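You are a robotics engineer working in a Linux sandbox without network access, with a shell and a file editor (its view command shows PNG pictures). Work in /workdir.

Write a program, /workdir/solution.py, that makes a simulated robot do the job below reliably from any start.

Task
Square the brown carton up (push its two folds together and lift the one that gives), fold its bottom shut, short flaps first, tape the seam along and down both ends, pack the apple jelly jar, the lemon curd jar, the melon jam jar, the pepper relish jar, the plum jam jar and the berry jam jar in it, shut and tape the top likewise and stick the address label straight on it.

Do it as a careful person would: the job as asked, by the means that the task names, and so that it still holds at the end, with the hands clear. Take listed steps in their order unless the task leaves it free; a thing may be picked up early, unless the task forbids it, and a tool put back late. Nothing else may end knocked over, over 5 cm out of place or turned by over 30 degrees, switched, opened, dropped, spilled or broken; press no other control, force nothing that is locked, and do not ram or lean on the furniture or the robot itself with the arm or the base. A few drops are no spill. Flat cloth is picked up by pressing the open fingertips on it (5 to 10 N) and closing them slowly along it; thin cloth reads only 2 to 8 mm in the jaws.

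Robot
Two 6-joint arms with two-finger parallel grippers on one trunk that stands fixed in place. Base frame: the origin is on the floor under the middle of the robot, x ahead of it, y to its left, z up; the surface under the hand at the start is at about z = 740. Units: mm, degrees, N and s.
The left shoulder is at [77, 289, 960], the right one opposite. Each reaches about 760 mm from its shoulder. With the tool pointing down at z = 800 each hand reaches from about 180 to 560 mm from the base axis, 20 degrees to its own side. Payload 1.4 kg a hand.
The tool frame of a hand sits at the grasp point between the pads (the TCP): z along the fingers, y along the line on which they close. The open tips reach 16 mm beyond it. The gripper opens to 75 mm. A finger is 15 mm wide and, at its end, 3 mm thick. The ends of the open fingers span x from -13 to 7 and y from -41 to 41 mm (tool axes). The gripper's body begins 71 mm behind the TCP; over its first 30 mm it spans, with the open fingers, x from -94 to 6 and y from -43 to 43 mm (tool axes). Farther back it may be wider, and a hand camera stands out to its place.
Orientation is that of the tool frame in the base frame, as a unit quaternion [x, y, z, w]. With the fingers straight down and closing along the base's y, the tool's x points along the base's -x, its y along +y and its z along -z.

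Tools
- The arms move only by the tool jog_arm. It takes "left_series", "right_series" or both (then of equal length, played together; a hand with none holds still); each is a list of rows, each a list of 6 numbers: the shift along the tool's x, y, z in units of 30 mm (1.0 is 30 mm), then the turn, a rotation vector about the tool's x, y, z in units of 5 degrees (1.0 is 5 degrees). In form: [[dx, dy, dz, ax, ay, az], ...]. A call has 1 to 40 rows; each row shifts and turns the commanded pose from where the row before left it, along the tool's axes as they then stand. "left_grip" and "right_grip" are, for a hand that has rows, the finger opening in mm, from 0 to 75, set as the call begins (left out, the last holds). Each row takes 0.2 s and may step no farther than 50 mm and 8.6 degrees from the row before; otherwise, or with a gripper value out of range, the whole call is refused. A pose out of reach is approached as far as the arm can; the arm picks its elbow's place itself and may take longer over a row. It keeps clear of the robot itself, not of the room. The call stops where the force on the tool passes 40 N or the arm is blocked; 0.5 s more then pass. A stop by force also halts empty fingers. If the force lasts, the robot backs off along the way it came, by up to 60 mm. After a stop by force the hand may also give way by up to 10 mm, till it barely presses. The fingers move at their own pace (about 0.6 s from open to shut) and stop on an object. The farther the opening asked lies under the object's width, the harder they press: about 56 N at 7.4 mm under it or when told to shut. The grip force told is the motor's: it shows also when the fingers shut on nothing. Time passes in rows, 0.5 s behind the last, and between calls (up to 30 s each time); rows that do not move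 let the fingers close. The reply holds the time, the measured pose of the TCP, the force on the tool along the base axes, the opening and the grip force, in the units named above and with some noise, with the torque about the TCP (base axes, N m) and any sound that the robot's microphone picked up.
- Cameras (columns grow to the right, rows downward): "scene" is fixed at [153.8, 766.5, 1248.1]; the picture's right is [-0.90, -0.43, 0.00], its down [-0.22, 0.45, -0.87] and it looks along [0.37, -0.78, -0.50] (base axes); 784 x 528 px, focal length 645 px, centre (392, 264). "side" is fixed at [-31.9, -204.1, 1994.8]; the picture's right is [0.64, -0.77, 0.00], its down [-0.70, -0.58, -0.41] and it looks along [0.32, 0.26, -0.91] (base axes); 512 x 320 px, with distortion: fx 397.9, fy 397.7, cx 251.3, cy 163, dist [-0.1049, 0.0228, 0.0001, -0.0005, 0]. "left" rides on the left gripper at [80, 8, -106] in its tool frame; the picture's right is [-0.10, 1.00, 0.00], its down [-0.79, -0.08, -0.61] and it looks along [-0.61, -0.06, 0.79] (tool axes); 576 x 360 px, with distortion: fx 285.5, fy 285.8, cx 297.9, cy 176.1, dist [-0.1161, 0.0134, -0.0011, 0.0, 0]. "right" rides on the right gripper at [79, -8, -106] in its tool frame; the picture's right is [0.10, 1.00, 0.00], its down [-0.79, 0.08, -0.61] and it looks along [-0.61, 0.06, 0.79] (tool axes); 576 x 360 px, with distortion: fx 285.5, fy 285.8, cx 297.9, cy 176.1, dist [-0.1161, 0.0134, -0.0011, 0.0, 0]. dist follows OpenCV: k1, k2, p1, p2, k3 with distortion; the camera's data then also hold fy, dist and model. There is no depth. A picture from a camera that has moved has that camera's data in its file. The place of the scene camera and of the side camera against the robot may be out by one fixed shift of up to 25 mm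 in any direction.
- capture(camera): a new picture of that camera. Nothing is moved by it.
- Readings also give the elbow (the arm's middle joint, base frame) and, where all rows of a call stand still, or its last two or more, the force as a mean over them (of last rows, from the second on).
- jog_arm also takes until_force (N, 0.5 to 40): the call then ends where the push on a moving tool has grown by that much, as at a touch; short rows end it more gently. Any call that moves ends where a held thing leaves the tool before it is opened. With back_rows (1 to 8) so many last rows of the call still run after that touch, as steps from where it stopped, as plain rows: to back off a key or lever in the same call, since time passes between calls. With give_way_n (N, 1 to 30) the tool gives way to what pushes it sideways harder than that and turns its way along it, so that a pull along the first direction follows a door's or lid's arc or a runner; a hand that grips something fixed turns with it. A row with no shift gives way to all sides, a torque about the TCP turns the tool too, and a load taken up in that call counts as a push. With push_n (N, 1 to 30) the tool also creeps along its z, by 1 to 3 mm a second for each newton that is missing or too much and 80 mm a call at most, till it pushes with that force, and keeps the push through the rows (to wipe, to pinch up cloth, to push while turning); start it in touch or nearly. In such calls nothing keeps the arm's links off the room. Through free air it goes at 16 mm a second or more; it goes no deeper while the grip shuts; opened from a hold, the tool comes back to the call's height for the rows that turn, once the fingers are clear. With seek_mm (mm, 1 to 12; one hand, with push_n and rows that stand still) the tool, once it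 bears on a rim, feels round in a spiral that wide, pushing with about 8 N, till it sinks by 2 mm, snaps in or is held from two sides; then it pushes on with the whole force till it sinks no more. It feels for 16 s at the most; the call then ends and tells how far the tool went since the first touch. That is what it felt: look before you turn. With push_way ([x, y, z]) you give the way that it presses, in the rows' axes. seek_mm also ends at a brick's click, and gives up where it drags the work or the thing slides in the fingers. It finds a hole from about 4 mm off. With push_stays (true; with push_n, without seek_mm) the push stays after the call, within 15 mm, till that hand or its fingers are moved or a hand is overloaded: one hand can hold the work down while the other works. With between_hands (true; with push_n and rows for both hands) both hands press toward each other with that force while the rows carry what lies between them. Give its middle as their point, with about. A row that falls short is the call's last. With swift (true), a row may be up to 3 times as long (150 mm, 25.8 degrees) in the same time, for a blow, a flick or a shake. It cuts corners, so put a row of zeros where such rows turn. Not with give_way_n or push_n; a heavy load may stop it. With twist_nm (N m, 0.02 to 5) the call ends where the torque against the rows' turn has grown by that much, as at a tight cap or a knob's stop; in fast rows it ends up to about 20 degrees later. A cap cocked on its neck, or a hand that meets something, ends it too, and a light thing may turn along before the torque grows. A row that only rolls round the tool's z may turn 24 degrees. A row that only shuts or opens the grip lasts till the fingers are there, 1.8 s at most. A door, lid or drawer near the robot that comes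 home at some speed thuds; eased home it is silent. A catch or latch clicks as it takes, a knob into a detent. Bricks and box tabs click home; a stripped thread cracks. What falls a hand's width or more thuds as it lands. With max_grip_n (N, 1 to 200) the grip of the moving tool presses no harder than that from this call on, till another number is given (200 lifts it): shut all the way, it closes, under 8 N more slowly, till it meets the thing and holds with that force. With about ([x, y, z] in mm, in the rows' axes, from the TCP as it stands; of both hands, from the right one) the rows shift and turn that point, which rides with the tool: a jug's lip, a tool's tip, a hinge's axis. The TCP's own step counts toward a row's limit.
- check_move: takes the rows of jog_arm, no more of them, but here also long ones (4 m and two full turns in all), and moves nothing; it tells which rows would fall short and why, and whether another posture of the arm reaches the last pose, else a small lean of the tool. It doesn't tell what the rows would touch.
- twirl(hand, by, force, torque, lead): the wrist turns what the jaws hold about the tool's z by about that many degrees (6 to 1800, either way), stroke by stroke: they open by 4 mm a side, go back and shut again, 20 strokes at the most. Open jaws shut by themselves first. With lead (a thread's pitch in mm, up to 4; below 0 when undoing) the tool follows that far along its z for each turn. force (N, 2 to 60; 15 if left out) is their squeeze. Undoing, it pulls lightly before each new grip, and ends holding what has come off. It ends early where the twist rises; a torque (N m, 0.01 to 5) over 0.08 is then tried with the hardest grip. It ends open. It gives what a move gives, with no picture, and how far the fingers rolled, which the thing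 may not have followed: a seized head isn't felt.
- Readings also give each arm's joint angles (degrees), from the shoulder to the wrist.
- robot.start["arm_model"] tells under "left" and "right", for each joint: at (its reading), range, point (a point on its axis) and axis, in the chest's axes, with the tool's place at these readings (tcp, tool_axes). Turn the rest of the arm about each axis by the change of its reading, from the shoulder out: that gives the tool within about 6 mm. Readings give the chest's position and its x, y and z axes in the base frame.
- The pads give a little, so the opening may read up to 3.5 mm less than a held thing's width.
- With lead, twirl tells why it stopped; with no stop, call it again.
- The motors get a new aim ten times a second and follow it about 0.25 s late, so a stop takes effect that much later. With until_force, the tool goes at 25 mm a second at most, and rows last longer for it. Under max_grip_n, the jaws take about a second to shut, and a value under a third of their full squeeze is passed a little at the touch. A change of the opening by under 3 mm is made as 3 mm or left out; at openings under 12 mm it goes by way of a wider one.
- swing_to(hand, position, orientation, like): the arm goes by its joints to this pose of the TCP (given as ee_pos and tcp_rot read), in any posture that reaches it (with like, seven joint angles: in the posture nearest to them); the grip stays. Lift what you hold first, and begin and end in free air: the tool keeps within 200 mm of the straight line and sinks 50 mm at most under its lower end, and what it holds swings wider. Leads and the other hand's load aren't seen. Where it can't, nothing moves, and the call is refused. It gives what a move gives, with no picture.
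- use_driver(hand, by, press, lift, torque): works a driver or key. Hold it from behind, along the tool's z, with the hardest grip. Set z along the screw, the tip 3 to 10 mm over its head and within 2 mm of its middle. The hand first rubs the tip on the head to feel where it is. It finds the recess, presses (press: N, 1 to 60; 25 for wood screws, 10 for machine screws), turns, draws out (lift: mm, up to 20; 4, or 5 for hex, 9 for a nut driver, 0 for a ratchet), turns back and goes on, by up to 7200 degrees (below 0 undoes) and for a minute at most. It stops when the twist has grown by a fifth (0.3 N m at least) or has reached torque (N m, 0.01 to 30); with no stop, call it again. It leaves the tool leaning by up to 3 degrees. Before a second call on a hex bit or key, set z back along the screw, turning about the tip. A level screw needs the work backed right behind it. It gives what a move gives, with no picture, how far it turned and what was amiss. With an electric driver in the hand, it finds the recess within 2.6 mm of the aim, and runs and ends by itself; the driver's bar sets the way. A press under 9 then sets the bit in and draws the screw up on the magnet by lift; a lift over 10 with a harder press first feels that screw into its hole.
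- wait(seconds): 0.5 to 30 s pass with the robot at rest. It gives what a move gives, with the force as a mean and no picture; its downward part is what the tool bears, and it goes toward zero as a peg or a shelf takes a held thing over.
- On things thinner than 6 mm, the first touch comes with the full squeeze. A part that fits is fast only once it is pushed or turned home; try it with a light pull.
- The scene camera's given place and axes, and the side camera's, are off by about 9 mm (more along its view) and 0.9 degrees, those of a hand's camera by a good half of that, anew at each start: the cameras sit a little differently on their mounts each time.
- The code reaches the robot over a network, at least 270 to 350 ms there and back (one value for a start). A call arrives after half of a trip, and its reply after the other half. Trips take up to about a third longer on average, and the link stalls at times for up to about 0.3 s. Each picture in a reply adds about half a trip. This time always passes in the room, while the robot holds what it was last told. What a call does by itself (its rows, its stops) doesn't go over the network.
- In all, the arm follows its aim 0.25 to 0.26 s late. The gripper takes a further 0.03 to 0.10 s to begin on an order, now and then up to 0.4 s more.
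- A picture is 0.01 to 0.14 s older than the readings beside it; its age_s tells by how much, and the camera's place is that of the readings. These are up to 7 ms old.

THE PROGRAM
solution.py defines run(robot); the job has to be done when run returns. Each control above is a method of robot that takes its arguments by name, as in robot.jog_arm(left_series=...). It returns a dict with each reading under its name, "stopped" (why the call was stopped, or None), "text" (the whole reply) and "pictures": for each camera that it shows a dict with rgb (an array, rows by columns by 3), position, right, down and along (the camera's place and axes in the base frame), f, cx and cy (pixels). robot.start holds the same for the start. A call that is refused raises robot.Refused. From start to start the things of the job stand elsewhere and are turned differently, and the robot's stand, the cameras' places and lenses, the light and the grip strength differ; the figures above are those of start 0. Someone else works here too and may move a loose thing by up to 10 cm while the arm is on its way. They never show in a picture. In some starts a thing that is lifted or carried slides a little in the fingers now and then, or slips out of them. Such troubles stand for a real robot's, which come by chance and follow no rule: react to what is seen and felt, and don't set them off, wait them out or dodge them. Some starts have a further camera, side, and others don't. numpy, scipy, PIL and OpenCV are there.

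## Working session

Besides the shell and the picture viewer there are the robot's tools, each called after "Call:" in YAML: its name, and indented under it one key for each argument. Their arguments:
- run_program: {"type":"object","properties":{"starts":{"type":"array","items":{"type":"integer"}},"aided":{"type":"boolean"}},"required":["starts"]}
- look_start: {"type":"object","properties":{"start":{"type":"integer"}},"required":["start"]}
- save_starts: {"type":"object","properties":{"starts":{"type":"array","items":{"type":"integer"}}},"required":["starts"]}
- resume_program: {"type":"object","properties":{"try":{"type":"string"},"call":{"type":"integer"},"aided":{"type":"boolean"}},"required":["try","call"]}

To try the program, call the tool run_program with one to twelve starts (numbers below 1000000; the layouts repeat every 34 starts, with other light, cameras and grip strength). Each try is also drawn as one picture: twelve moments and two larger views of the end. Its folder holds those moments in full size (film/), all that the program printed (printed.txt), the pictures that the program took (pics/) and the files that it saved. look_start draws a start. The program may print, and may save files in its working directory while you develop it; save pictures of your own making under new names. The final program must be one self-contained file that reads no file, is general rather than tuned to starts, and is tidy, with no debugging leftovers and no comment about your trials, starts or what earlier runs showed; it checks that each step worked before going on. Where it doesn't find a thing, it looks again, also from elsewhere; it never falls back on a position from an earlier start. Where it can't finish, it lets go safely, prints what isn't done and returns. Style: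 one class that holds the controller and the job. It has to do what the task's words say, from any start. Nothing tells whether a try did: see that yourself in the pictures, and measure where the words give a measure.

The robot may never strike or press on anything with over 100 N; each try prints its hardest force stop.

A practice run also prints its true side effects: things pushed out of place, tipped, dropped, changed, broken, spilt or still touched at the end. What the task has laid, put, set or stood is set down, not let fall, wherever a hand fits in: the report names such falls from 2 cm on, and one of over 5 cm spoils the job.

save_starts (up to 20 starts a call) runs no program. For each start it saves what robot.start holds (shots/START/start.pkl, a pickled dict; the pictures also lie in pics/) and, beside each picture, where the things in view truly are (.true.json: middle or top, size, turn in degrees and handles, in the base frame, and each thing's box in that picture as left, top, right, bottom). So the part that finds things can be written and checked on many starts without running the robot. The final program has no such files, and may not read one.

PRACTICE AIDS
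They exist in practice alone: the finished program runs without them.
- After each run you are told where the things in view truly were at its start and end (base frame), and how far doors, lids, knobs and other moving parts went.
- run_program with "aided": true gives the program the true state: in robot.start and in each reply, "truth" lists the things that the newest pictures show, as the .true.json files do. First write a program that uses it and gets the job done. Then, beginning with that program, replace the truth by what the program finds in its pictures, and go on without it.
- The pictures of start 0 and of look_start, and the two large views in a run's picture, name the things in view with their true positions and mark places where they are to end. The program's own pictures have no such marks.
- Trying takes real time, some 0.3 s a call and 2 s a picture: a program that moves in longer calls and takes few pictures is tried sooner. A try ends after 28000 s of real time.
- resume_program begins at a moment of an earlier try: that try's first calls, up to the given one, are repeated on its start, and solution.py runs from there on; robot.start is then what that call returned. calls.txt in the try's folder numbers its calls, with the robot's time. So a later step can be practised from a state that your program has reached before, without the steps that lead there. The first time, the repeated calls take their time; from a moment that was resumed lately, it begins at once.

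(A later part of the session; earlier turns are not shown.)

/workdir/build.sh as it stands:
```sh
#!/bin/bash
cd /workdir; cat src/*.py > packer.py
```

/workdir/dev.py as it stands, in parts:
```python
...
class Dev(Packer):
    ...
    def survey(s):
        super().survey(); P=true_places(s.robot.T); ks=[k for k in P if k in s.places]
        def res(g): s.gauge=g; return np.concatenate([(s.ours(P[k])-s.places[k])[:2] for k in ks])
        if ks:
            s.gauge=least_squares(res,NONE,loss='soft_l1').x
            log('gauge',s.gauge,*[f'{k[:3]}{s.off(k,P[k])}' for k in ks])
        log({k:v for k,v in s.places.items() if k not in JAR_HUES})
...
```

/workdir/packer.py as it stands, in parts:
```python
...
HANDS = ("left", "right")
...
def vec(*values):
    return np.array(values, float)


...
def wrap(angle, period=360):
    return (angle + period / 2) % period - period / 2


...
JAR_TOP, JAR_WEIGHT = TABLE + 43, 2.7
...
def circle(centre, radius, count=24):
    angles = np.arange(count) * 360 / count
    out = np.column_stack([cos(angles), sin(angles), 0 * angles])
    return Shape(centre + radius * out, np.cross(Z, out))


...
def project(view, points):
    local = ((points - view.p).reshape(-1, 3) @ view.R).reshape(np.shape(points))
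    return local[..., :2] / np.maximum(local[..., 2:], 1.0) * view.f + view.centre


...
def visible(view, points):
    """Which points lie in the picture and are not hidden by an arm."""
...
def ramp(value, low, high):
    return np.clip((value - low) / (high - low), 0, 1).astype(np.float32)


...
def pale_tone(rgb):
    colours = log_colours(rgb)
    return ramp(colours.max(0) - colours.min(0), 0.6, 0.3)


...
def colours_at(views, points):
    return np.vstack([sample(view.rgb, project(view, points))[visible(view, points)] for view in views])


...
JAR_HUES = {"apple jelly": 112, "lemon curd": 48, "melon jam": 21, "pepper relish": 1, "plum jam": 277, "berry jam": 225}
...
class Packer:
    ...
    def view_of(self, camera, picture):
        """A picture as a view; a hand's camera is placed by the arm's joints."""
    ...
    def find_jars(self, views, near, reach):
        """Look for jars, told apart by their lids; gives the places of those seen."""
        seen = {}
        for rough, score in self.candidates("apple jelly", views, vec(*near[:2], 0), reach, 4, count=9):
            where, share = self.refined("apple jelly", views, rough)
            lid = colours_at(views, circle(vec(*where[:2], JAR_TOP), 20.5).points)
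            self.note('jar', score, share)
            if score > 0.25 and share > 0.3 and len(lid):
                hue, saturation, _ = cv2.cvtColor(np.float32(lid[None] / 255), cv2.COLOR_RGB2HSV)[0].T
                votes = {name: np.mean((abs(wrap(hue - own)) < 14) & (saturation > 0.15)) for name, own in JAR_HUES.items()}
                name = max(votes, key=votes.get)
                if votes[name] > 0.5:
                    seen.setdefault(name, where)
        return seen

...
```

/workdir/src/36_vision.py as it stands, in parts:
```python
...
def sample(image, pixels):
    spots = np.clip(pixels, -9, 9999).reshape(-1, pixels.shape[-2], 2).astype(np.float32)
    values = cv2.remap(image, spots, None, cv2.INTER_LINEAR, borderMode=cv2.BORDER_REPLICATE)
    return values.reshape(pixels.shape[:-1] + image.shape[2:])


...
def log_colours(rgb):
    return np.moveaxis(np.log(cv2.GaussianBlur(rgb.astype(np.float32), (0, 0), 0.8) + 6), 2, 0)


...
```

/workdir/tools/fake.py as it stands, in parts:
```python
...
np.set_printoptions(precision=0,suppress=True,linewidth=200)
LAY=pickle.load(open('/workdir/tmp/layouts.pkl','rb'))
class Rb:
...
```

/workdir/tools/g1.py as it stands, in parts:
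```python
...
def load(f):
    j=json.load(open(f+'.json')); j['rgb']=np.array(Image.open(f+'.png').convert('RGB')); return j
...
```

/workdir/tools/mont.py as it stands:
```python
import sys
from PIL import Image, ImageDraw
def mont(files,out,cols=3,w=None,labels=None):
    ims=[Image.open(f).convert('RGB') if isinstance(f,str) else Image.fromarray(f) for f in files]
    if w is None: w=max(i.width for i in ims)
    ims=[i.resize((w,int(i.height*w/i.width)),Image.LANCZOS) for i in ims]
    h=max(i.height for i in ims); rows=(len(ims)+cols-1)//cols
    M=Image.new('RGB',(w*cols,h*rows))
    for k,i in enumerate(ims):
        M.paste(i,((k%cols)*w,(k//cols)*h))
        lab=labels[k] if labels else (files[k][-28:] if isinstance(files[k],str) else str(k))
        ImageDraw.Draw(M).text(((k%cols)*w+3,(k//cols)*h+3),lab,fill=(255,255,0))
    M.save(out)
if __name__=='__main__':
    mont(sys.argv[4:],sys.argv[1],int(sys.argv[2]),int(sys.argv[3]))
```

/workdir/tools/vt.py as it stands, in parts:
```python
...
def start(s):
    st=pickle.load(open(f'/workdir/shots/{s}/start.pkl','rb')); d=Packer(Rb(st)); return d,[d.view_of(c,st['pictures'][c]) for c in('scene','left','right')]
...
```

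```bash
cd /workdir; python tools/mont.py tmp/m.png 3 480 runs/114_start1/pics/177_right.png runs/114_start1/pics/180_right.png runs/114_start12/pics/306_right.png runs/114_start12/pics/309_right.png runs/114_start18/pics/162_right.png runs/114_start18/pics/165_right.png; ls runs/114_start5/pics | head -50 | grep png | tr '\n' ' '; grep -m1 -B16 TROUBLE runs/114_start5/log.txt | cut -c1-100; cat runs/114_start1/pics/177_right.json
```

```text
000_left.png 000_right.png 000_scene.png 000_side.png 003_scene.png 007_left.png 011_left.png 015_left.png 019_left.png 023_left.png 027_left.png 031_left.png 035_left.png 039_left.png 045_right.png 049_right.png 053_right.png 057_right.png 061_right.png 064_right.png 069_right.png 073_right.png 078_right.png 081_scene.png 085_right.png        115 inspect:1256 l [397.5 411.4 936.8] miss [-0.7 -0.4 -1.6] op 74.9
       116 inspect:1257 l [397.5 411.3 937.5] miss [-0.7 -0.6 -0.8] op 74.9
       118 park:1220 l [316.7 344.9 974.9] miss [-2.3 -0.7  0.9] op 74.9
   118 table edge 0.57 0.69
   118 leaflet 0.67 0.83
   118 gun 0.62 0.49
   118 label 0.71 0.94
   118 jar 0.72 0.61
   118 jar 0.67 0.72
   118 jar 0.52 0.63
   118 jar 0.43 0.66
   118 jar 0.38 0.55
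   118 jar 0.24 0.0
   118 jar 0.24 0.0
   118 jar 0.24 0.02
   118 jar 0.24 0.0
   118 TROUBLE find the things not found: plum jamTraceback (most recent call last):
  File "/workdir/tools/mont.py", line 15, in <module>
    mont(sys.argv[4:],sys.argv[1],int(sys.argv[2]),int(sys.argv[3]))
    ~~~~^^^^^^^^^^^^^^^^^^^^^^^^^^^^^^^^^^^^^^^^^^^^^^^^^^^^^^^^^^^^
  File "/workdir/tools/mont.py", line 4, in mont
    ims=[Image.open(f).convert('RGB') if isinstance(f,str) else Image.fromarray(f) for f in files]
         ~~~~~~~~~~^^^
    fp = builtins.open(filename, "rb")
FileNotFoundError: [Errno 2] No such file or directory: 'runs/114_start1/pics/177_right.png'
cat: runs/114_start1/pics/177_right.json: No such file or directory
```

View /workdir/tmp/m.png

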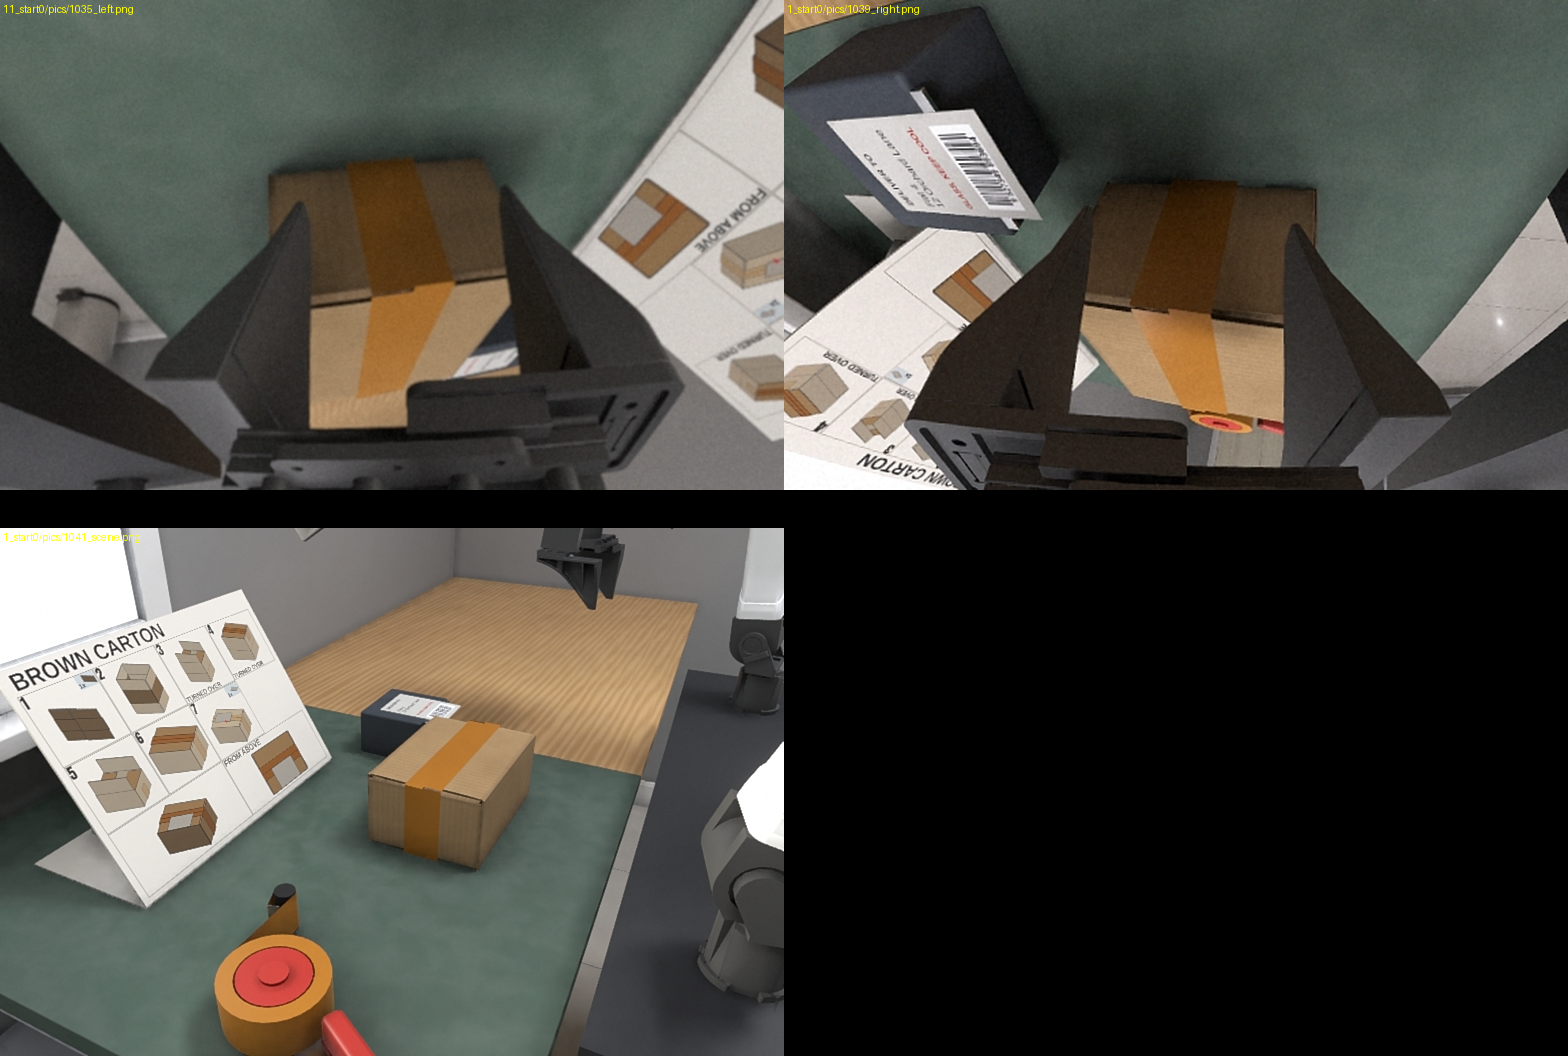

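```bash
cd /workdir; cat > tools/pic.py <<'E'
"""pic.py width cols run_start:call[,call] ... -> tmp/m.png (the capture at or just before these calls)"""
import sys,glob,os; sys.path.insert(0,'/workdir/tools')
from mont import mont
def pics(run):
    calls=[int(l.split()[0].rstrip(':.')) for l in open(f'/workdir/runs/{run}/calls.txt') if 'capture' in l]
    files=sorted((f for f in glob.glob(f'/workdir/runs/{run}/pics/*.png') if not os.path.basename(f).startswith('000_')),key=lambda f:int(os.path.basename(f).split('_')[0]))
    return dict(zip(calls[len(calls)-len(files):],files))
if __name__=='__main__':
    F=[];L=[]
    for a in sys.argv[3:]:
        run,cs=a.split(':'); P=pics(run)
        for c in map(int,cs.split(',')):
            k=max(k for k in P if k<=c); F.append(P[k]); L.append(f'{run} {k}')
    mont(F,'/workdir/tmp/m.png',int(sys.argv[2]),int(sys.argv[1]),L)
E
sed -n '176,180p' runs/114_start1/calls.txt | cut -c1-100; python tools/pic.py 440 3 114_start1:177,180 114_start12:306,309 114_start18:162,165
```

```text
176 432.0 s jog_arm
177 432.3 s capture
178 437.7 s jog_arm
179 438.9 s jog_arm
180 439.2 s capture
```

View /workdir/tmp/m.png

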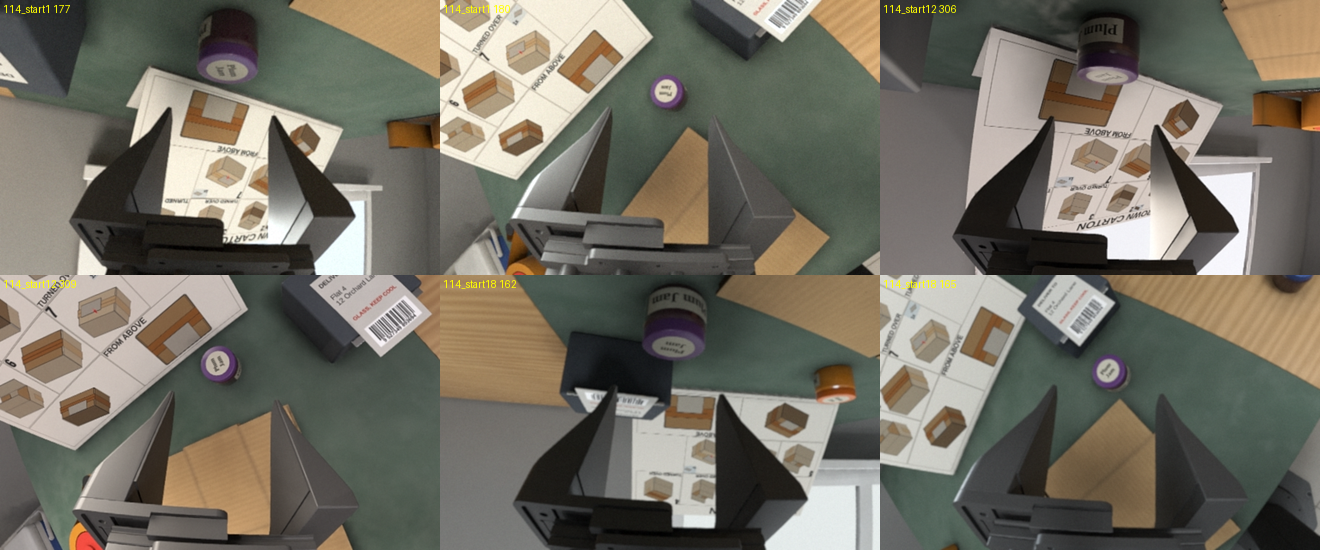

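```bash
cd /workdir; cat > tools/off.py <<'E'
"""Offline views from the pictures of a run."""
import sys,json,pickle,glob,re; sys.path[:0]=['/workdir','/workdir/tools']
from packer import *
from pic import pics
from PIL import Image
np.set_printoptions(precision=1,suppress=True,linewidth=200)
class Off(Packer):
    def __init__(s,run,state='1'):
        s.__dict__.update(pickle.load(open(f'/workdir/runs/{run}/{state}.state','rb'))); s.run=run; s.P=pics(run); s.notes=[]
        s.sense={h:np.zeros(6) for h in HANDS}
    def note(s,*w): s.notes.append(w)
    def picture(s,f):
        d=json.load(open(f[:-3]+'json')); d['rgb']=np.array(Image.open(f).convert('RGB')); return d
    def view(s,call,opening=68):
        f=s.P[call]; cam=f.split('_')[-1][:-4]
        for h in HANDS: s.reading[h+'_opening']=opening; s.way[h]=s.parking[h]
        return s.view_of(cam,s.picture(f))
def nums(t): return vec(*map(float,t.split()))
E
cat > tmp/jset.py <<'E'
import sys; sys.path.insert(0,'/workdir/tools')
from off import *
S=[]
for d in sorted(glob.glob('/workdir/runs/114_start*')):
    run=d.split('/')[-1]
    try: o=Off(run)
    except FileNotFoundError: continue
    seen=set()
    for l in open(d+'/log.txt'):
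        m=re.match(r'\s*(\d+) locate (\w+ \w+) (\d+) (\w+) \[(.*?)\] moved \[(.*?)\] err \[(.*?)\]',l)
        if m and m[2] in JAR_HUES and m[3] in('24','36'):
            true=nums(m[5])-nums(m[7]); v=o.view(int(m[1]))
            key=(m[2],tuple((v.p/8).round()))
            if key in seen: continue
            seen.add(key); S.append(dict(run=run,call=int(m[1]),name=m[2],ok=m[4],true=true,view=v._replace(tones={})))
pickle.dump(S,open('/workdir/tmp/jset.pkl','wb')); print(len(S),sum(s['ok']=='True' for s in S))
E
python -c "
import json;print(json.load(open('runs/114_start1/pics/236_right.json')).keys())"; python tmp/jset.py; cat > tmp/jshow.py <<'E'
import sys; sys.path.insert(0,'/workdir/tools')
from off import *
from mont import mont
S=pickle.load(open('/workdir/tmp/jset.pkl','rb')); I=[];L=[]
for s in [s for s in S if s['ok']=='False'][:16]:
    v=s['view']; c=project(v,vec(*s['true'][:2],JAR_TOP)[None])[0].round().astype(int)
    t=np.repeat(np.uint8(pale_tone(v.rgb)*255)[...,None],3,2); pts=circle(vec(*s['true'][:2],JAR_TOP),16).points
    for q,vis in zip(project(v,pts),visible(v,pts)): cv2.circle(t,tuple(map(int,q.round())),0,(0,255,0) if vis else (255,0,0),-1)
    crop=lambda im: np.pad(im,((60,60),(60,60),(0,0)))[c[1]+10:c[1]+110,c[0]+10:c[0]+110]
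    I.append(np.hstack([crop(v.rgb),crop(t)])); L.append(f"{s['run'][9:]} {s['call']} {s['name']}")
mont(I,'/workdir/tmp/m.png',4,330,L)
E
python tmp/jshow.py
```

```text
dict_keys(['position', 'right', 'down', 'along', 'f', 'cx', 'cy', 'fy', 'dist', 'model', 'age_s'])
146 124
```

View /workdir/tmp/m.png

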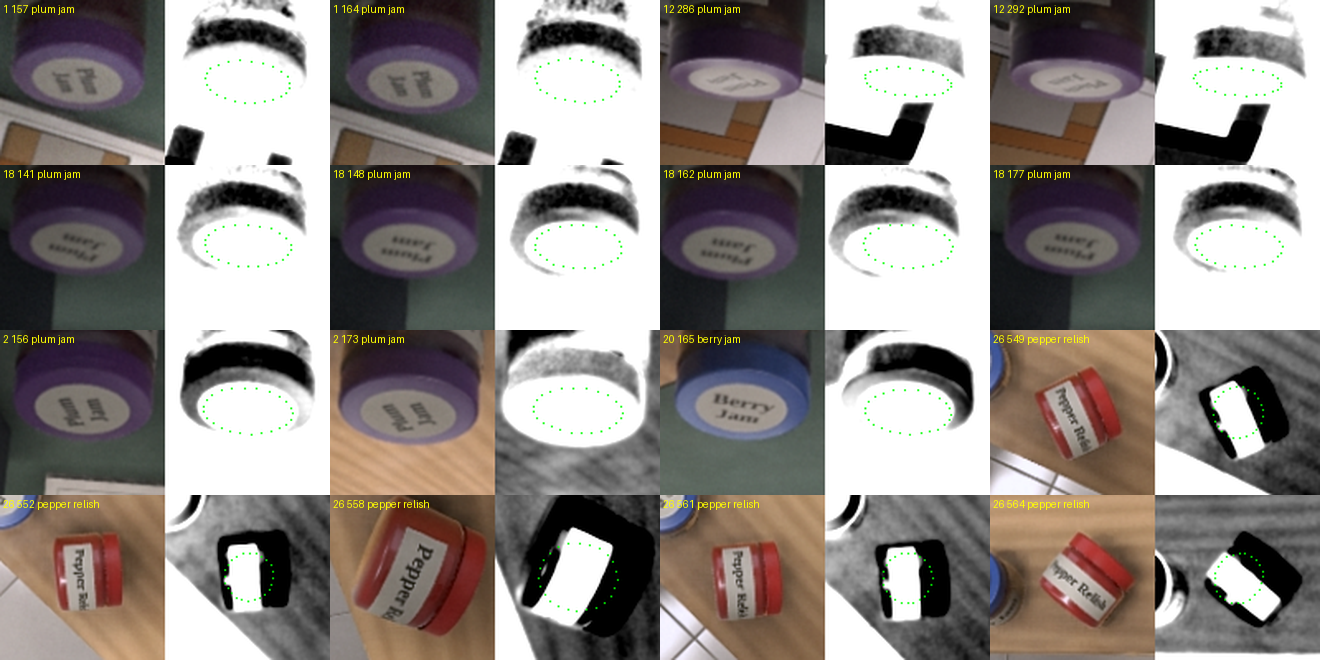

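```bash
cd /workdir; sed -n '1,/^def rectified/p' src/36_vision.py; cat > tmp/jstat.py <<'E'
import sys; sys.path.insert(0,'/workdir/tools')
from off import *
np.set_printoptions(precision=2)
S=[s for s in pickle.load(open('/workdir/tmp/jset.pkl','rb')) if not(s['run'][9:]=='26' and s['call']>530)]
for name in JAR_HUES:
    R=[]
    for s in S:
        if s['name']!=name: continue
        v=s['view']; L=np.moveaxis(log_colours(v.rgb),0,2)
        d,l=(sample(L,project(v,circle(vec(*s['true'][:2],JAR_TOP),r).points)) for r in (12.5,19.5))
        f=lambda c: np.median([c.max(1)-c.min(1),c[:,2]-c[:,1],c[:,0]-c[:,1],c.min(1)],axis=1)
        R.append(np.r_[f(d),f(l)])
    R=np.array(R); print(name,len(R),'chroma,b-g,r-g,min | lid'); print(np.percentile(R,[0,50,100],axis=0))
E
python tmp/jstat.py
```

```text
# ---------------------------------------------------------------- pictures

# A picture freed of distortion, with its camera's pose, focal length and centre, the balls of the
# arms that may hide things in it, what the camera's pose is reckoned from, and its tones so far.
View = namedtuple("View", "camera rgb p R f centre arms state tones")


def white_balance(rgb):
    """Gains that make a picture's many greyish pixels grey."""
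    colours = log_colours(rgb)[:, ::4, ::4].reshape(3, -1).T
    colours = colours[(colours.min(1) > 3.3) & (colours.max(1) < 5.4)]
    chroma, cast = colours - colours.mean(1, keepdims=True), np.zeros(3)
    for width in (0.15, 0.1, 0.08, 0.08):
        cast = np.average(chroma, axis=0, weights=np.exp(-((chroma - cast) ** 2).sum(1) / (2 * width ** 2)))
    return np.exp(-cast * (1, 0.4, 1))


def rectified(picture, gains):
apple jelly 21 chroma,b-g,r-g,min | lid
[[ 0.06 -0.07  0.01  4.57  0.16 -0.69 -0.57  3.98]
 [ 0.1  -0.05  0.04  5.1   0.58 -0.58 -0.46  4.23]
 [ 0.13 -0.03  0.07  5.44  0.69 -0.16 -0.11  5.1 ]]
lemon curd 21 chroma,b-g,r-g,min | lid
[[ 0.04 -0.1   0.    4.57  0.37 -1.28  0.11  3.68]
 [ 0.1  -0.05  0.05  5.03  1.21 -1.02  0.19  3.99]
 [ 0.16 -0.02  0.07  5.37  1.47 -0.27  0.2   4.62]]
melon jam 18 chroma,b-g,r-g,min | lid
[[ 0.04 -0.07  0.    4.71  0.27 -0.85  0.19  3.49]
 [ 0.11 -0.05  0.05  5.09  1.1  -0.49  0.61  3.97]
 [ 0.14 -0.03  0.09  5.45  1.53 -0.07  0.71  5.26]]
pepper relish 24 chroma,b-g,r-g,min | lid
[[ 0.03 -0.07 -0.    4.87  0.66 -0.12  0.6   3.61]
 [ 0.1  -0.05  0.05  5.05  0.95 -0.07  0.91  4.06]
 [ 0.13 -0.02  0.06  5.36  1.32 -0.01  1.21  4.49]]
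plum jam 33 chroma,b-g,r-g,min | lid
[[ 0.03 -0.06  0.    4.61  0.05  0.04  0.04  3.98]
 [ 0.09 -0.05  0.05  5.14  0.38  0.38  0.27  4.37]
 [ 0.13 -0.01  0.08  5.39  0.62  0.62  0.43  5.5 ]]
berry jam 21 chroma,b-g,r-g,min | lid
[[ 0.02 -0.06 -0.02  4.71  0.26  0.21 -0.39  3.93]
 [ 0.1  -0.05  0.05  5.04  0.62  0.44 -0.19  4.28]
 [ 0.12 -0.01  0.06  5.44  0.99  0.59 -0.06  4.84]]
```

```bash
cd /workdir; cat >> tools/off.py <<'E'
class Replay(Packer):
    "the survey on the recorded pictures of a run"
    def __init__(s,run,skip=0):
        n=int(run.split('start')[1]); st=pickle.load(open(f'/workdir/shots/{n%34}/start.pkl','rb'))
        st['pictures']={c:Off.picture(s,f'/workdir/runs/{run}/pics/000_{c}.png') for c in('left','right','scene')}
        s.queue=[f for c,f in sorted(pics(run).items()) if c>skip]; s.notes=[]; s.n=n; s.seen=[]
        super().__init__(type('R',(),dict(start=st)))
    def note(s,*w): s.notes.append(w)
    def travel(s,hand,way,**k): s.way[hand]=way
    def rest(s,hand): pass
    def viewpoints(s,hand,*a): return [(s.parking[hand],np.zeros(6))]
    def look(s,cam):
        k=next(k for k,f in enumerate(s.queue) if f.endswith(cam+'.png')); v=s.view_of(cam,Off.picture(s,s.queue.pop(k))); s.seen.append(v); return [v]
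E
python - <<'E'
import sys
sys.path.insert(0,'tools'); from sub import *
sub('36','''    colours = log_colours(rgb)
    return ramp(colours.max(0) - colours.min(0), 0.6, 0.3)''','''    colours = log_colours(rgb) - vec(0.05, 0, -0.05)[:, None, None]
    return ramp(colours.max(0) - colours.min(0), 0.3, 0.1)''')
cut('50','            lid = colours_at(','        return seen','''            lid = colours_at(views, np.vstack([circle(vec(*where[:2], JAR_TOP - down), radius).points
                                               for radius, down in ((20, 0), (24, 4))]))
            self.note('jar', score, share)
            if score > 0.2 and share > 0.3 and len(lid):
                hue, saturation, _ = cv2.cvtColor(np.float32(lid[None] / 255), cv2.COLOR_RGB2HSV)[0].T
                votes = {name: np.average(abs(wrap(hue - own)) < 14, weights=ramp(saturation, 0.08, 0.5) + 0.03)
                         for name, own in JAR_HUES.items()}
                name = max(votes, key=votes.get)
                self.note('vote', name, votes[name])
                if votes[name] > 0.45:
                    seen.setdefault(name, where)
''')
E
./build.sh; cat > tmp/jtest.py <<'E'
import sys; sys.path.insert(0,'/workdir/tools')
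from off import *
S=pickle.load(open('/workdir/tmp/jset.pkl','rb')); o=Off('114_start1'); rng=np.random.default_rng(0); E=[]; N=[]
for s in S:
    o.notes=[]; seen=o.find_jars([s['view']],s['true']+np.r_[rng.normal(size=2)*5,0],24)
    lying=s['run'][9:]=='26' and s['call']>530
    if s['name'] not in seen: print(s['run'],s['call'],s['name'],'MISS',lying,np.array([w[1:] for w in o.notes if w[0]=='jar'][:1])*100,[w for w in o.notes if w[0]=='vote'][:1])
    else:
        e=seen[s['name']]-s['true']; E.append(e); N.append([*o.notes[0][1:],o.notes[1][2]])
        if np.linalg.norm(e)>6 or lying or len(seen)>1: print(s['run'],s['call'],s['name'],e,list(seen))
print(np.std(E,0),np.percentile(N,[0,5,50],axis=0)*100)
E
python tmp/jtest.py; cat > tmp/sv.py <<'E'
import sys; sys.path.insert(0,'/workdir/tools')
from off import *
LAY=pickle.load(open('/workdir/tmp/layouts.pkl','rb'))
for run in sys.argv[1:]:
    r=Replay(run)
    try: r.survey()
    except (r.Failed,StopIteration) as e: print('FAILED',repr(e))
    print(run,len(r.seen),{k:r.places[k]-LAY[r.n%34][k] for k in ('plum jam','flat') if k in r.places},[tuple(round(float(x),2) if not isinstance(x,str) else x[:4] for x in w) for w in r.notes[-22:]])
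E
python tmp/sv.py 114_start5 114_start7 114_start12 | cut -c1-700
```

```text
114_start1 106 pepper relish [ 0.1 -0.7  0. ] ['pepper relish', 'melon jam']
114_start10 123 pepper relish [ 3.2 -8.1  0. ] ['pepper relish']
114_start12 286 plum jam [-5.4 -6.6  0. ] ['plum jam']
114_start12 292 plum jam [-6.3 -6.4  0. ] ['plum jam']
114_start18 89 lemon curd [  5.7 -12.1   0. ] ['lemon curd']
114_start18 104 pepper relish [ 0.5 -4.6  0. ] ['pepper relish', 'melon jam']
114_start18 109 apple jelly [-0.8 -6.8  0. ] ['apple jelly']
114_start18 121 apple jelly [-0.1 -6.1  0. ] ['apple jelly']
114_start18 177 plum jam [-6.2 -1.4  0. ] ['plum jam']
114_start2 173 plum jam [ 0.6 -1.7  0. ] ['plum jam', 'melon jam']
114_start20 134 pepper relish [-2.4  1.8  0. ] ['pepper relish', 'melon jam']
114_start20 148 plum jam [-3.7 -5.   0. ] ['plum jam', 'melon jam']
114_start20 153 berry jam [-5.1 -4.   0. ] ['berry jam']
114_start20 165 berry jam [-3.5 -6.4  0. ] ['berry jam']
114_start21 111 apple jelly [-2.2 -7.4  0. ] ['apple jelly']
114_start26 549 pepper relish MISS True [[45.8 24.1]] [('vote', 'melon jam', np.float64(0.6087326624297716))]
114_start26 552 pepper relish MISS True [[44.2 27.6]] []
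114_start26 555 pepper relish [-1.7 -5.9  0. ] ['pepper relish']
114_start26 558 pepper relish MISS True [[40.5 24.1]] []
114_start26 561 pepper relish [3.3 2.5 0. ] ['melon jam', 'pepper relish']
114_start26 564 pepper relish MISS True [[45.2 27.6]] []
114_start26 567 pepper relish MISS True [[43.7 41.4]] [('vote', 'melon jam', np.float64(0.6378425844304902))]
114_start26 570 pepper relish [-5.8 -3.5  0. ] ['pepper relish']
114_start3 173 plum jam [-6.9  0.1  0. ] ['plum jam']
114_start7 270 pepper relish [-1.6  2.6  0. ] ['pepper relish', 'melon jam']
114_start7 298 plum jam [-8.9 -0.1  0. ] ['plum jam']
114_start7 309 plum jam MISS False [[38.1 24.1]] []
[2.3 2.5 0. ] [[40.  24.1 34.5]
 [61.3 34.5 71.3]
 [86.9 48.3 98.5]]
114_start5 24 {'plum jam': array([-2.8, -2.1,  0. ]), 'flat': array([-0.7,  0.1, -1. ])} [('tabl', 0.62, 0.76), ('leaf', 0.72, 0.79), ('gun', 0.56, 0.38), ('labe', 0.74, 0.86), ('jar', 0.74, 0.66), ('vote', 'melo', 0.99), ('jar', 0.74, 0.74), ('vote', 'berr', 0.99), ('jar', 0.7, 0.65), ('vote', 'lemo', 0.95), ('jar', 0.68, 0.6), ('vote', 'pepp', 0.96), ('jar', 0.63, 0.54), ('vote', 'appl', 0.87), ('jar', 0.45, 0.54), ('vote', 'plum', 0.88), ('jar', 0.27, 0.13), ('jar', 0.27, 0.13), ('jar', 0.27, 0.11)]
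114_start7 24 {'plum jam': array([ 6.6, -2.9,  0. ]), 'flat': array([ 7.6, -1.8, -0.9])} [('tabl', 0.57, 0.56), ('leaf', 0.58, 0.66), ('gun', 0.65, 0.48), ('labe', 0.59, 0.8), ('jar', 0.79, 0.73), ('vote', 'lemo', 1.0), ('jar', 0.73, 0.55), ('vote', 'appl', 0.95), ('jar', 0.69, 0.64), ('vote', 'melo', 0.99), ('jar', 0.67, 0.8), ('vote', 'pepp', 0.94), ('jar', 0.63, 0.78), ('vote', 'berr', 0.99), ('jar', 0.59, 0.71), ('vote', 'plum', 0.74), ('jar', 0.36, 0.57), ('vote', 'melo', 1.0), ('jar', 0.3, 0.39), ('vote', 'melo', 1.0), ('jar', 0.28, 0.16)]
114_start12 24 {'plum jam': array([-3. , -4.1,  0. ]), 'flat': array([ -7.9,  15.3, 181. ])} [('tabl', 0.38, 0.37), ('leaf', 0.46, 0.43), ('gun', 0.82, 0.57), ('labe', 0.73, 0.83), ('jar', 0.85, 0.55), ('vote', 'pepp', 1.0), ('jar', 0.81, 0.65), ('vote', 'melo', 1.0), ('jar', 0.7, 0.55), ('vote', 'lemo', 1.0), ('jar', 0.7, 0.62), ('vote', 'appl', 0.88), ('jar', 0.66, 0.68), ('vote', 'berr', 0.96), ('jar', 0.58, 0.69), ('vote', 'plum', 0.94), ('jar', 0.32, 0.36), ('vote', 'melo', 0.99), ('jar', 0.3, 0.53), ('vote', 'melo', 0.99), ('jar', 0.29, 0.38), ('vote', 'melo', 0.99)]
```

```bash
cd /workdir; python - <<'E'
import sys
sys.path.insert(0,'tools'); from sub import *
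sub('50','np.average(abs(wrap(hue - own)) < 14, weights=ramp(saturation, 0.08, 0.5) + 0.03)\n                         for name, own in','np.average(abs(wrap(hue - own)) < 8 + own / 15, weights=ramp(saturation, 0.08, 0.5) + 0.03)\n                         for name, own in')
E
./build.sh; python tmp/jtest.py | grep -v "\] \['[a-z ]*'\]$"; cat > tools/lg.sh <<'E'
#!/bin/bash
# lg.sh run from to [width]: compact log between calls
awk -v a=$2 -v b=$3 '{n=($1=="!!"||$1=="E")?$2:$1} n~/^[0-9]+$/{c=n+0} c>=a&&c<=b' /workdir/runs/$1/log.txt | grep -v " jar 0\| vote \|carton 36 0\|  cpu\| park:\| inspect:" | python3 -c "
import sys,re
for l in sys.stdin:
    l=re.sub(r' op [0-9.]+','',l); l=re.sub(r'(-?\d+\.\d*)',lambda m:str(round(float(m[1]))),l); print(re.sub(r' +',' ',l).replace('[ ','[').replace(' ]',']').replace(' miss','').strip()[:${4:-150}])"
E
chmod +x tools/lg.sh; tools/lg.sh 114_start26 465 533
```

```text
114_start1 106 pepper relish [ 0.1 -0.7  0. ] ['pepper relish', 'melon jam']
114_start18 104 pepper relish [ 0.5 -4.6  0. ] ['pepper relish', 'melon jam']
114_start2 173 plum jam [ 0.6 -1.7  0. ] ['plum jam', 'melon jam']
114_start20 134 pepper relish [-2.4  1.8  0. ] ['pepper relish', 'melon jam']
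114_start20 148 plum jam [-3.7 -5.   0. ] ['plum jam', 'melon jam']
114_start26 549 pepper relish MISS True [[45.8 24.1]] [('vote', 'melon jam', np.float64(0.5807162247468314))]
114_start26 552 pepper relish MISS True [[44.2 27.6]] []
114_start26 558 pepper relish MISS True [[40.5 24.1]] []
114_start26 561 pepper relish [3.3 2.5 0. ] ['melon jam', 'pepper relish']
114_start26 564 pepper relish MISS True [[45.2 27.6]] []
114_start26 567 pepper relish MISS True [[43.7 41.4]] [('vote', 'melon jam', np.float64(0.4800579319712799))]
114_start7 270 pepper relish [-1.6  2.6  0. ] ['pepper relish', 'melon jam']
114_start7 309 plum jam MISS False [[38.1 24.1]] []
[2.3 2.5 0. ] [[40.  24.1 34.5]
 [61.3 34.5 74.4]
 [86.9 48.3 97.9]]
E 470 track [410 -23 794] yaw -2 corner 92 [-1 5 1 0]
T track [408 -18 793] yaw -2 tilt 0 corner 88 bt=1 ft=-1 lt=0 rt=0
471 approach:1439 r [385 -592 842] [-4 1 0]
472 approach:1439 r [388 -594 843] [-1 -1 1]
473 approach:1439 r [390 -592 844] [0 1 2]
474 locate lemon curd 24 True [411 -583 0] moved [0 -2 0] err [1 -4 0]
475 pick_jar:1548 r [411 -580 775] [0 2 3]
476 pick_jar:1548 r [411 -583 772] [0 0 0]
477 take:1476 r [411 -582 771] [0 0 -1]
477 take right lemon curd 50 [-1 0 -2]
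478 pick_jar:1551 r [412 -583 800] [1 0 2]
479 pack:1608 r [414 36 984] [2 2 9]
480 pack:1609 r [417 38 944] [5 4 9]
481 pack:1609 r [412 34 930] [0 -1 -5]
482 pack:1609 r [412 34 932] [0 0 -3]
483 pack:1610 r [394 52 819] [4 2 9]
484 pack:1610 r [390 49 810] [1 -1 0]
485 pack:1610 r [389 49 808] [0 -1 -2]
486 set_down:1487 r [390 50 796] [0 0 4]
487 set_down:1489 r [387 47 783] [-3 -3 1]
488 release:1483 r [388 46 784] [-2 -4 2]
489 pack:1614 r [413 34 966] [1 -1 -9]
E 494 track [410 -24 794] yaw -2 corner 91 [-3 4 0 3]
T track [408 -18 793] yaw -2 tilt 0 corner 88 bt=1 ft=-1 lt=-1 rt=0
J lem[-64 -26 -24]
496 approach:1439 r [417 -469 841] [-3 3 -2]
497 approach:1439 r [420 -471 841] [0 1 -2]
498 approach:1439 r [419 -472 841] [0 0 -2]
499 locate apple jelly 24 True [413 -495 0] moved [2 1 0] err [2 1 0]
500 pick_jar:1548 r [409 -492 772] [-4 3 0]
501 pick_jar:1548 r [416 -496 772] [2 -1 0]
502 pick_jar:1548 r [411 -494 769] [-3 0 -3]
503 take:1476 r [411 -495 769] [-2 0 -3]
503 take right apple jelly 50 [-3 0 -3]
504 pick_jar:1551 r [411 -494 798] [-2 0 1]
506 pack:1608 r [419 36 981] [7 2 6]
507 pack:1609 r [419 35 940] [7 2 6]
508 pack:1609 r [410 33 930] [-2 -1 -4]
509 pack:1609 r [412 34 934] [0 0 -1]
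510 pack:1610 r [446 49 820] [6 1 10]
511 pack:1610 r [440 48 807] [0 0 -3]
512 pack:1610 r [439 47 806] [-1 0 -4]
513 set_down:1487 r [444 48 799] [3 0 7]
514 set_down:1489 r [445 46 788] [5 -2 6]
515 release:1483 r [444 46 786] [4 -2 4]
516 pack:1614 r [413 32 966] [1 -2 -9]
E 521 track [412 -26 794] yaw -2 corner 92 [-4 6 1 2]
T track [410 -18 793] yaw -2 tilt 0 corner 88 bt=1 ft=-1 lt=-1 rt=0
J lem[-66 -37 -24] app[-69 35 -24]
523 approach:1439 r [327 -570 856] [-3 7 -4]
524 approach:1439 r [333 -577 861] [2 0 1]
525 approach:1439 r [329 -575 861] [-2 2 1]
526 locate pepper relish 24 True [330 -577 0] moved [2 2 0] err [1 -2 0]
527 pick_jar:1548 r [334 -574 779] [3 2 -1]
528 pick_jar:1548 r [326 -576 780] [-4 1 0]
529 pick_jar:1548 r [328 -577 779] [-3 0 -1]
530 take:1476 r [328 -578 778] [-2 -1 -2]
530 take right pepper relish 43 [-2 -1 -2]
530 TROUBLE pack the jars the right handed the pepper relish
at ['pack:1606', 'pick_jar:1550', 'take:1477', 'require:956']
T trouble [410 -17 792] yaw -2 tilt 0 corner 88 bt=1 ft=-1 lt=-1
J lem[-65 -38 -24] app[-68 34 -24]
532 release:1483 l [359 353 1067] [-6 -1 10]
533 withdraw:2082 l [346 352 1111] [-7 0 1]
```

```bash
cd /workdir; python tools/pic.py 560 2 114_start26:526,531,546; tools/lg.sh 114_start26 534 546; grep -h "take right" runs/114_*/log.txt | grep -v flap | awk '{print $6}' | sort -n | uniq -c | tr '\n' ' '; grep -h "heard" runs/114_start26/log.txt | tail -4 | cut -c1-200
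```

```text
534 release:1483 r [328 -577 778] [-2 -1 -2]
535 withdraw:2082 r [326 -573 835] [-5 3 -1]
== 12 pack the jars
E 542 track [411 -24 794] yaw -2 corner 92 [-4 5 7 1]
T track [410 -19 793] yaw -2 tilt 0 corner 88 bt=1 ft=-1 lt=-1 rb=90 rt=0
J lem[-66 -37 -24] app[-69 35 -23]
543 approach:1439 r [328 -574 856] [-4 2 -4]
544 approach:1439 r [331 -577 860] [-1 -2 0]
545 approach:1439 r [329 -574 857] [-2 1 -3]
546 locate pepper relish 24 False [330 -577 0] moved [0 0 0] err [2 -5 0]
      3 miss       1 42.9       3 49.4      15 49.5       6 49.6       4 49.7       6 49.8       4 49.9      16 50.0       3 50.1       2 50.2    !! 393  ['heard: rip']
   !! 395  ['heard: rip, rip, rip, rip, rip']
   !! 400  ['heard: rip, rip']
   !! 402  ['heard: snap']
```

View /workdir/tmp/m.png

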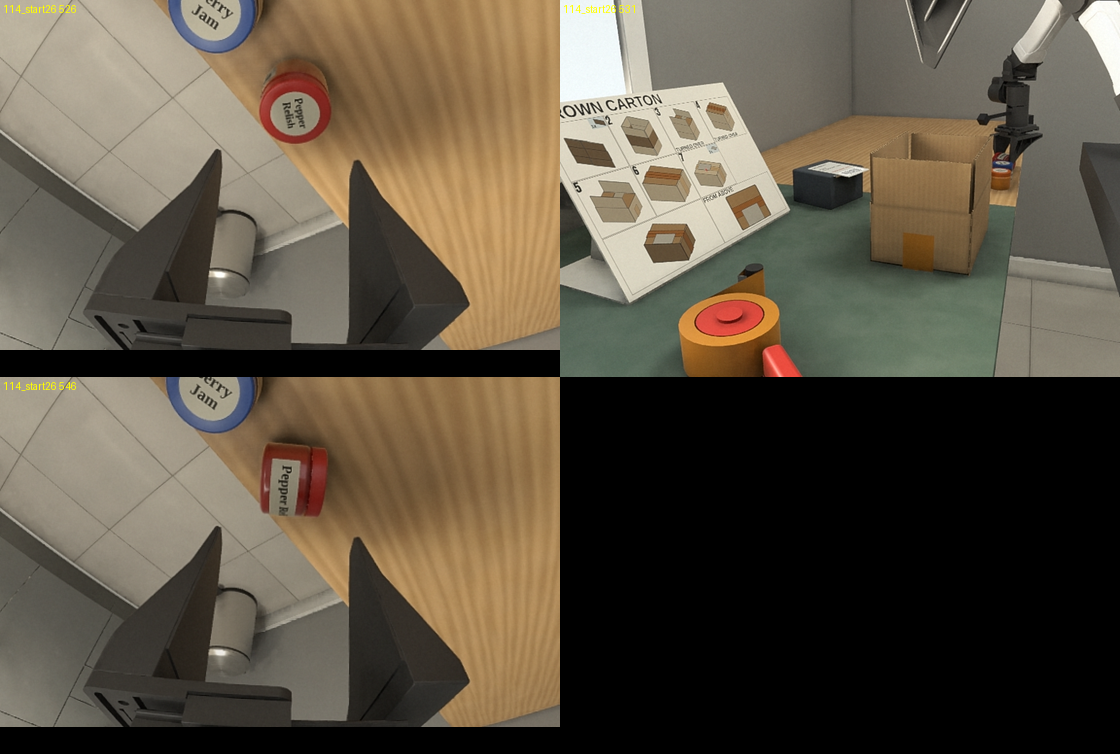

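```bash
cd /workdir; tools/lg.sh 114_start7 246 268; echo; tools/lg.sh 114_start3 370 400
```

```text
246 approach:1439 r [446 -206 854] [2 1 -1]
247 locate pepper relish 24 True [446 -211 0] moved [-4 -2 0] err [-4 -1 0]
248 pick_jar:1548 r [447 -213 776] [1 -2 1]
249 pick_jar:1548 r [449 -212 776] [2 -2 1]
250 pick_jar:1548 r [442 -212 774] [-4 -1 -1]
251 take:1476 r [442 -211 774] [-4 0 -1]
251 take right pepper relish 50 [-5 -1 -2]
252 pick_jar:1551 r [446 -210 801] [-1 1 1]
!! 253 stopped in row 5 (right hand): the held thing left the tool; the commanded pose is now the measured one []
253 TROUBLE move the jars aside stopped in row 5 (right hand): the held thing left the tool; the commanded pose is now the measured one
at ['clear_table:1593', 'travel:1170', 'play:1045']
T trouble [444 144 745] yaw -6 tilt 1 corner 2 fb=0 lb=0 rt=0
255 withdraw:2074 r [424 -311 813] [0 0 0]
256 release:1483 l [362 353 1057] [-2 0 0]
257 withdraw:2082 l [356 351 1110] [3 0 0]
258 release:1483 r [425 -311 814] [0 0 1]
259 withdraw:2082 r [418 -310 868] [-2 -1 -1]
== 1 move the jars aside
263 approach:1439 r [422 -303 855] [1 0 0]
264 locate pepper relish 24 False [422 -310 0] moved [0 0 0] err [-22 -55 0]
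267 locate pepper relish 36 False [422 -310 0] moved [0 0 0] err [-22 -55 0]
267 locate pepper relish 144 True [445 -256 0] moved [24 54 0] err [2 -1 0]
268 approach:1439 r [443 -249 856] [1 1 1]

371 approach:1439 l [435 462 822] [1 0 2]
372 approach:1439 l [432 462 820] [-2 0 0]
373 approach:1439 l [437 466 821] [3 4 1]
374 gun 1 1
374 locate gun 24 True [488 432 -42] moved [-6 -2 -2] err [2 -1 0]
375 take_gun:1871 l [431 462 746] [2 1 1]
376 take_gun:1871 l [428 460 745] [-1 -2 0]
377 take_gun:1871 l [429 461 745] [0 0 1]
378 take:1476 l [429 462 746] [0 1 1]
378 take left gun 22 [-1 0 0]
379 take_gun:1874 l [428 461 761] [-2 -1 -4]
!! 380 stopped in row 16 (left hand): the held thing left the tool; the commanded pose is now the measured one []
380 TROUBLE tack the bottom stopped in row 16 (left hand): the held thing left the tool; the commanded pose is now the measured one
at ['tack:1931', 'travel:1170', 'play:1045']
T trouble [398 -52 866] yaw 1 tilt 0 corner 87 bb=82 bt=2 fb=87 lb=90 rb=90
382 withdraw:2074 l [511 288 1008] [0 0 0]
383 release:1483 l [512 287 1011] [1 -1 2]
384 withdraw:2082 l [491 286 1055] [0 0 0]
385 release:1483 r [414 -130 939] [20 8 19]
386 withdraw:2082 r [410 -150 1028] [16 8 60]
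== 8 tack the bottom
E 393 track [396 -48 866] yaw 1 corner 87 [90 84 55 53]
T track [397 -52 866] yaw 1 tilt 0 corner 87 bb=52 fb=53 lb=89 rb=89
394 nip:1782 l [415 82 959] [1 0 -1]
395 nip:1782 l [413 81 960] [-1 -1 -1]
396 nip:1782 l [413 81 960] [-1 -1 0]
397 nip:1783 l [432 42 951] [0 0 2]
398 take:1476 l [432 42 950] [1 0 2]
398 take left carton's flap 3 [1 0 2]
399 fold_long_flaps:1852 l [423 43 931] [-1 1 0]
400 fold_long_flaps:1857 r [395 -129 1048] [14 5 61]
400 TROUBLE tack the bottom the right hand is held up
at ['tack:1928', 'fold_long_flaps:1857', 'travel:1173', 'settle:1065', 'require:956']
T trouble [399 -51 866] yaw 1 tilt 0 corner 87 bb=76 fb=53 lb=89 lt=-1 rb=89
```

```bash
cd /workdir; python tools/pic.py 440 3 114_start3:374,381,392,393,401,424; tools/lg.sh 114_start3 401 424 | head -30; sed -n '378,382p' runs/114_start3/calls.txt
```

```text
402 release:1483 l [424 43 937] [0 1 6]
403 withdraw:2082 l [410 66 963] [0 0 1]
404 release:1483 r [395 -128 1048] [14 6 61]
405 withdraw:2082 r [385 -155 1091] [4 -2 57]
== 8 tack the bottom
E 412 track [395 -42 866] yaw 4 corner 87 [91 83 55 51]
T track [396 -45 866] yaw 4 tilt 0 corner 87 bb=52 fb=53 lb=89 rb=89
413 nip:1782 l [408 89 962] [0 0 0]
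414 nip:1783 l [427 50 952] [1 0 3]
415 take:1476 l [428 49 952] [1 -1 3]
415 take left carton's flap 2 [1 -1 3]
416 fold_long_flaps:1852 l [417 49 930] [0 0 -1]
417 fold_long_flaps:1857 r [398 -127 1051] [15 1 64]
417 TROUBLE tack the bottom the right hand is held up
at ['tack:1928', 'fold_long_flaps:1857', 'travel:1173', 'settle:1065', 'require:956']
T trouble [398 -44 866] yaw 4 tilt 0 corner 87 bb=76 fb=53 lb=89 lt=-1 rb=89
419 release:1483 l [418 49 937] [0 0 6]
420 withdraw:2082 l [404 72 963] [1 -1 1]
421 release:1483 r [398 -126 1048] [14 2 62]
422 withdraw:2082 r [390 -149 1092] [5 -1 58]
378 1005.7 s jog_arm
379 1007.4 s jog_arm
380 1012.1 s jog_arm
381 1012.5 s capture
382 1014.0 s jog_arm
```

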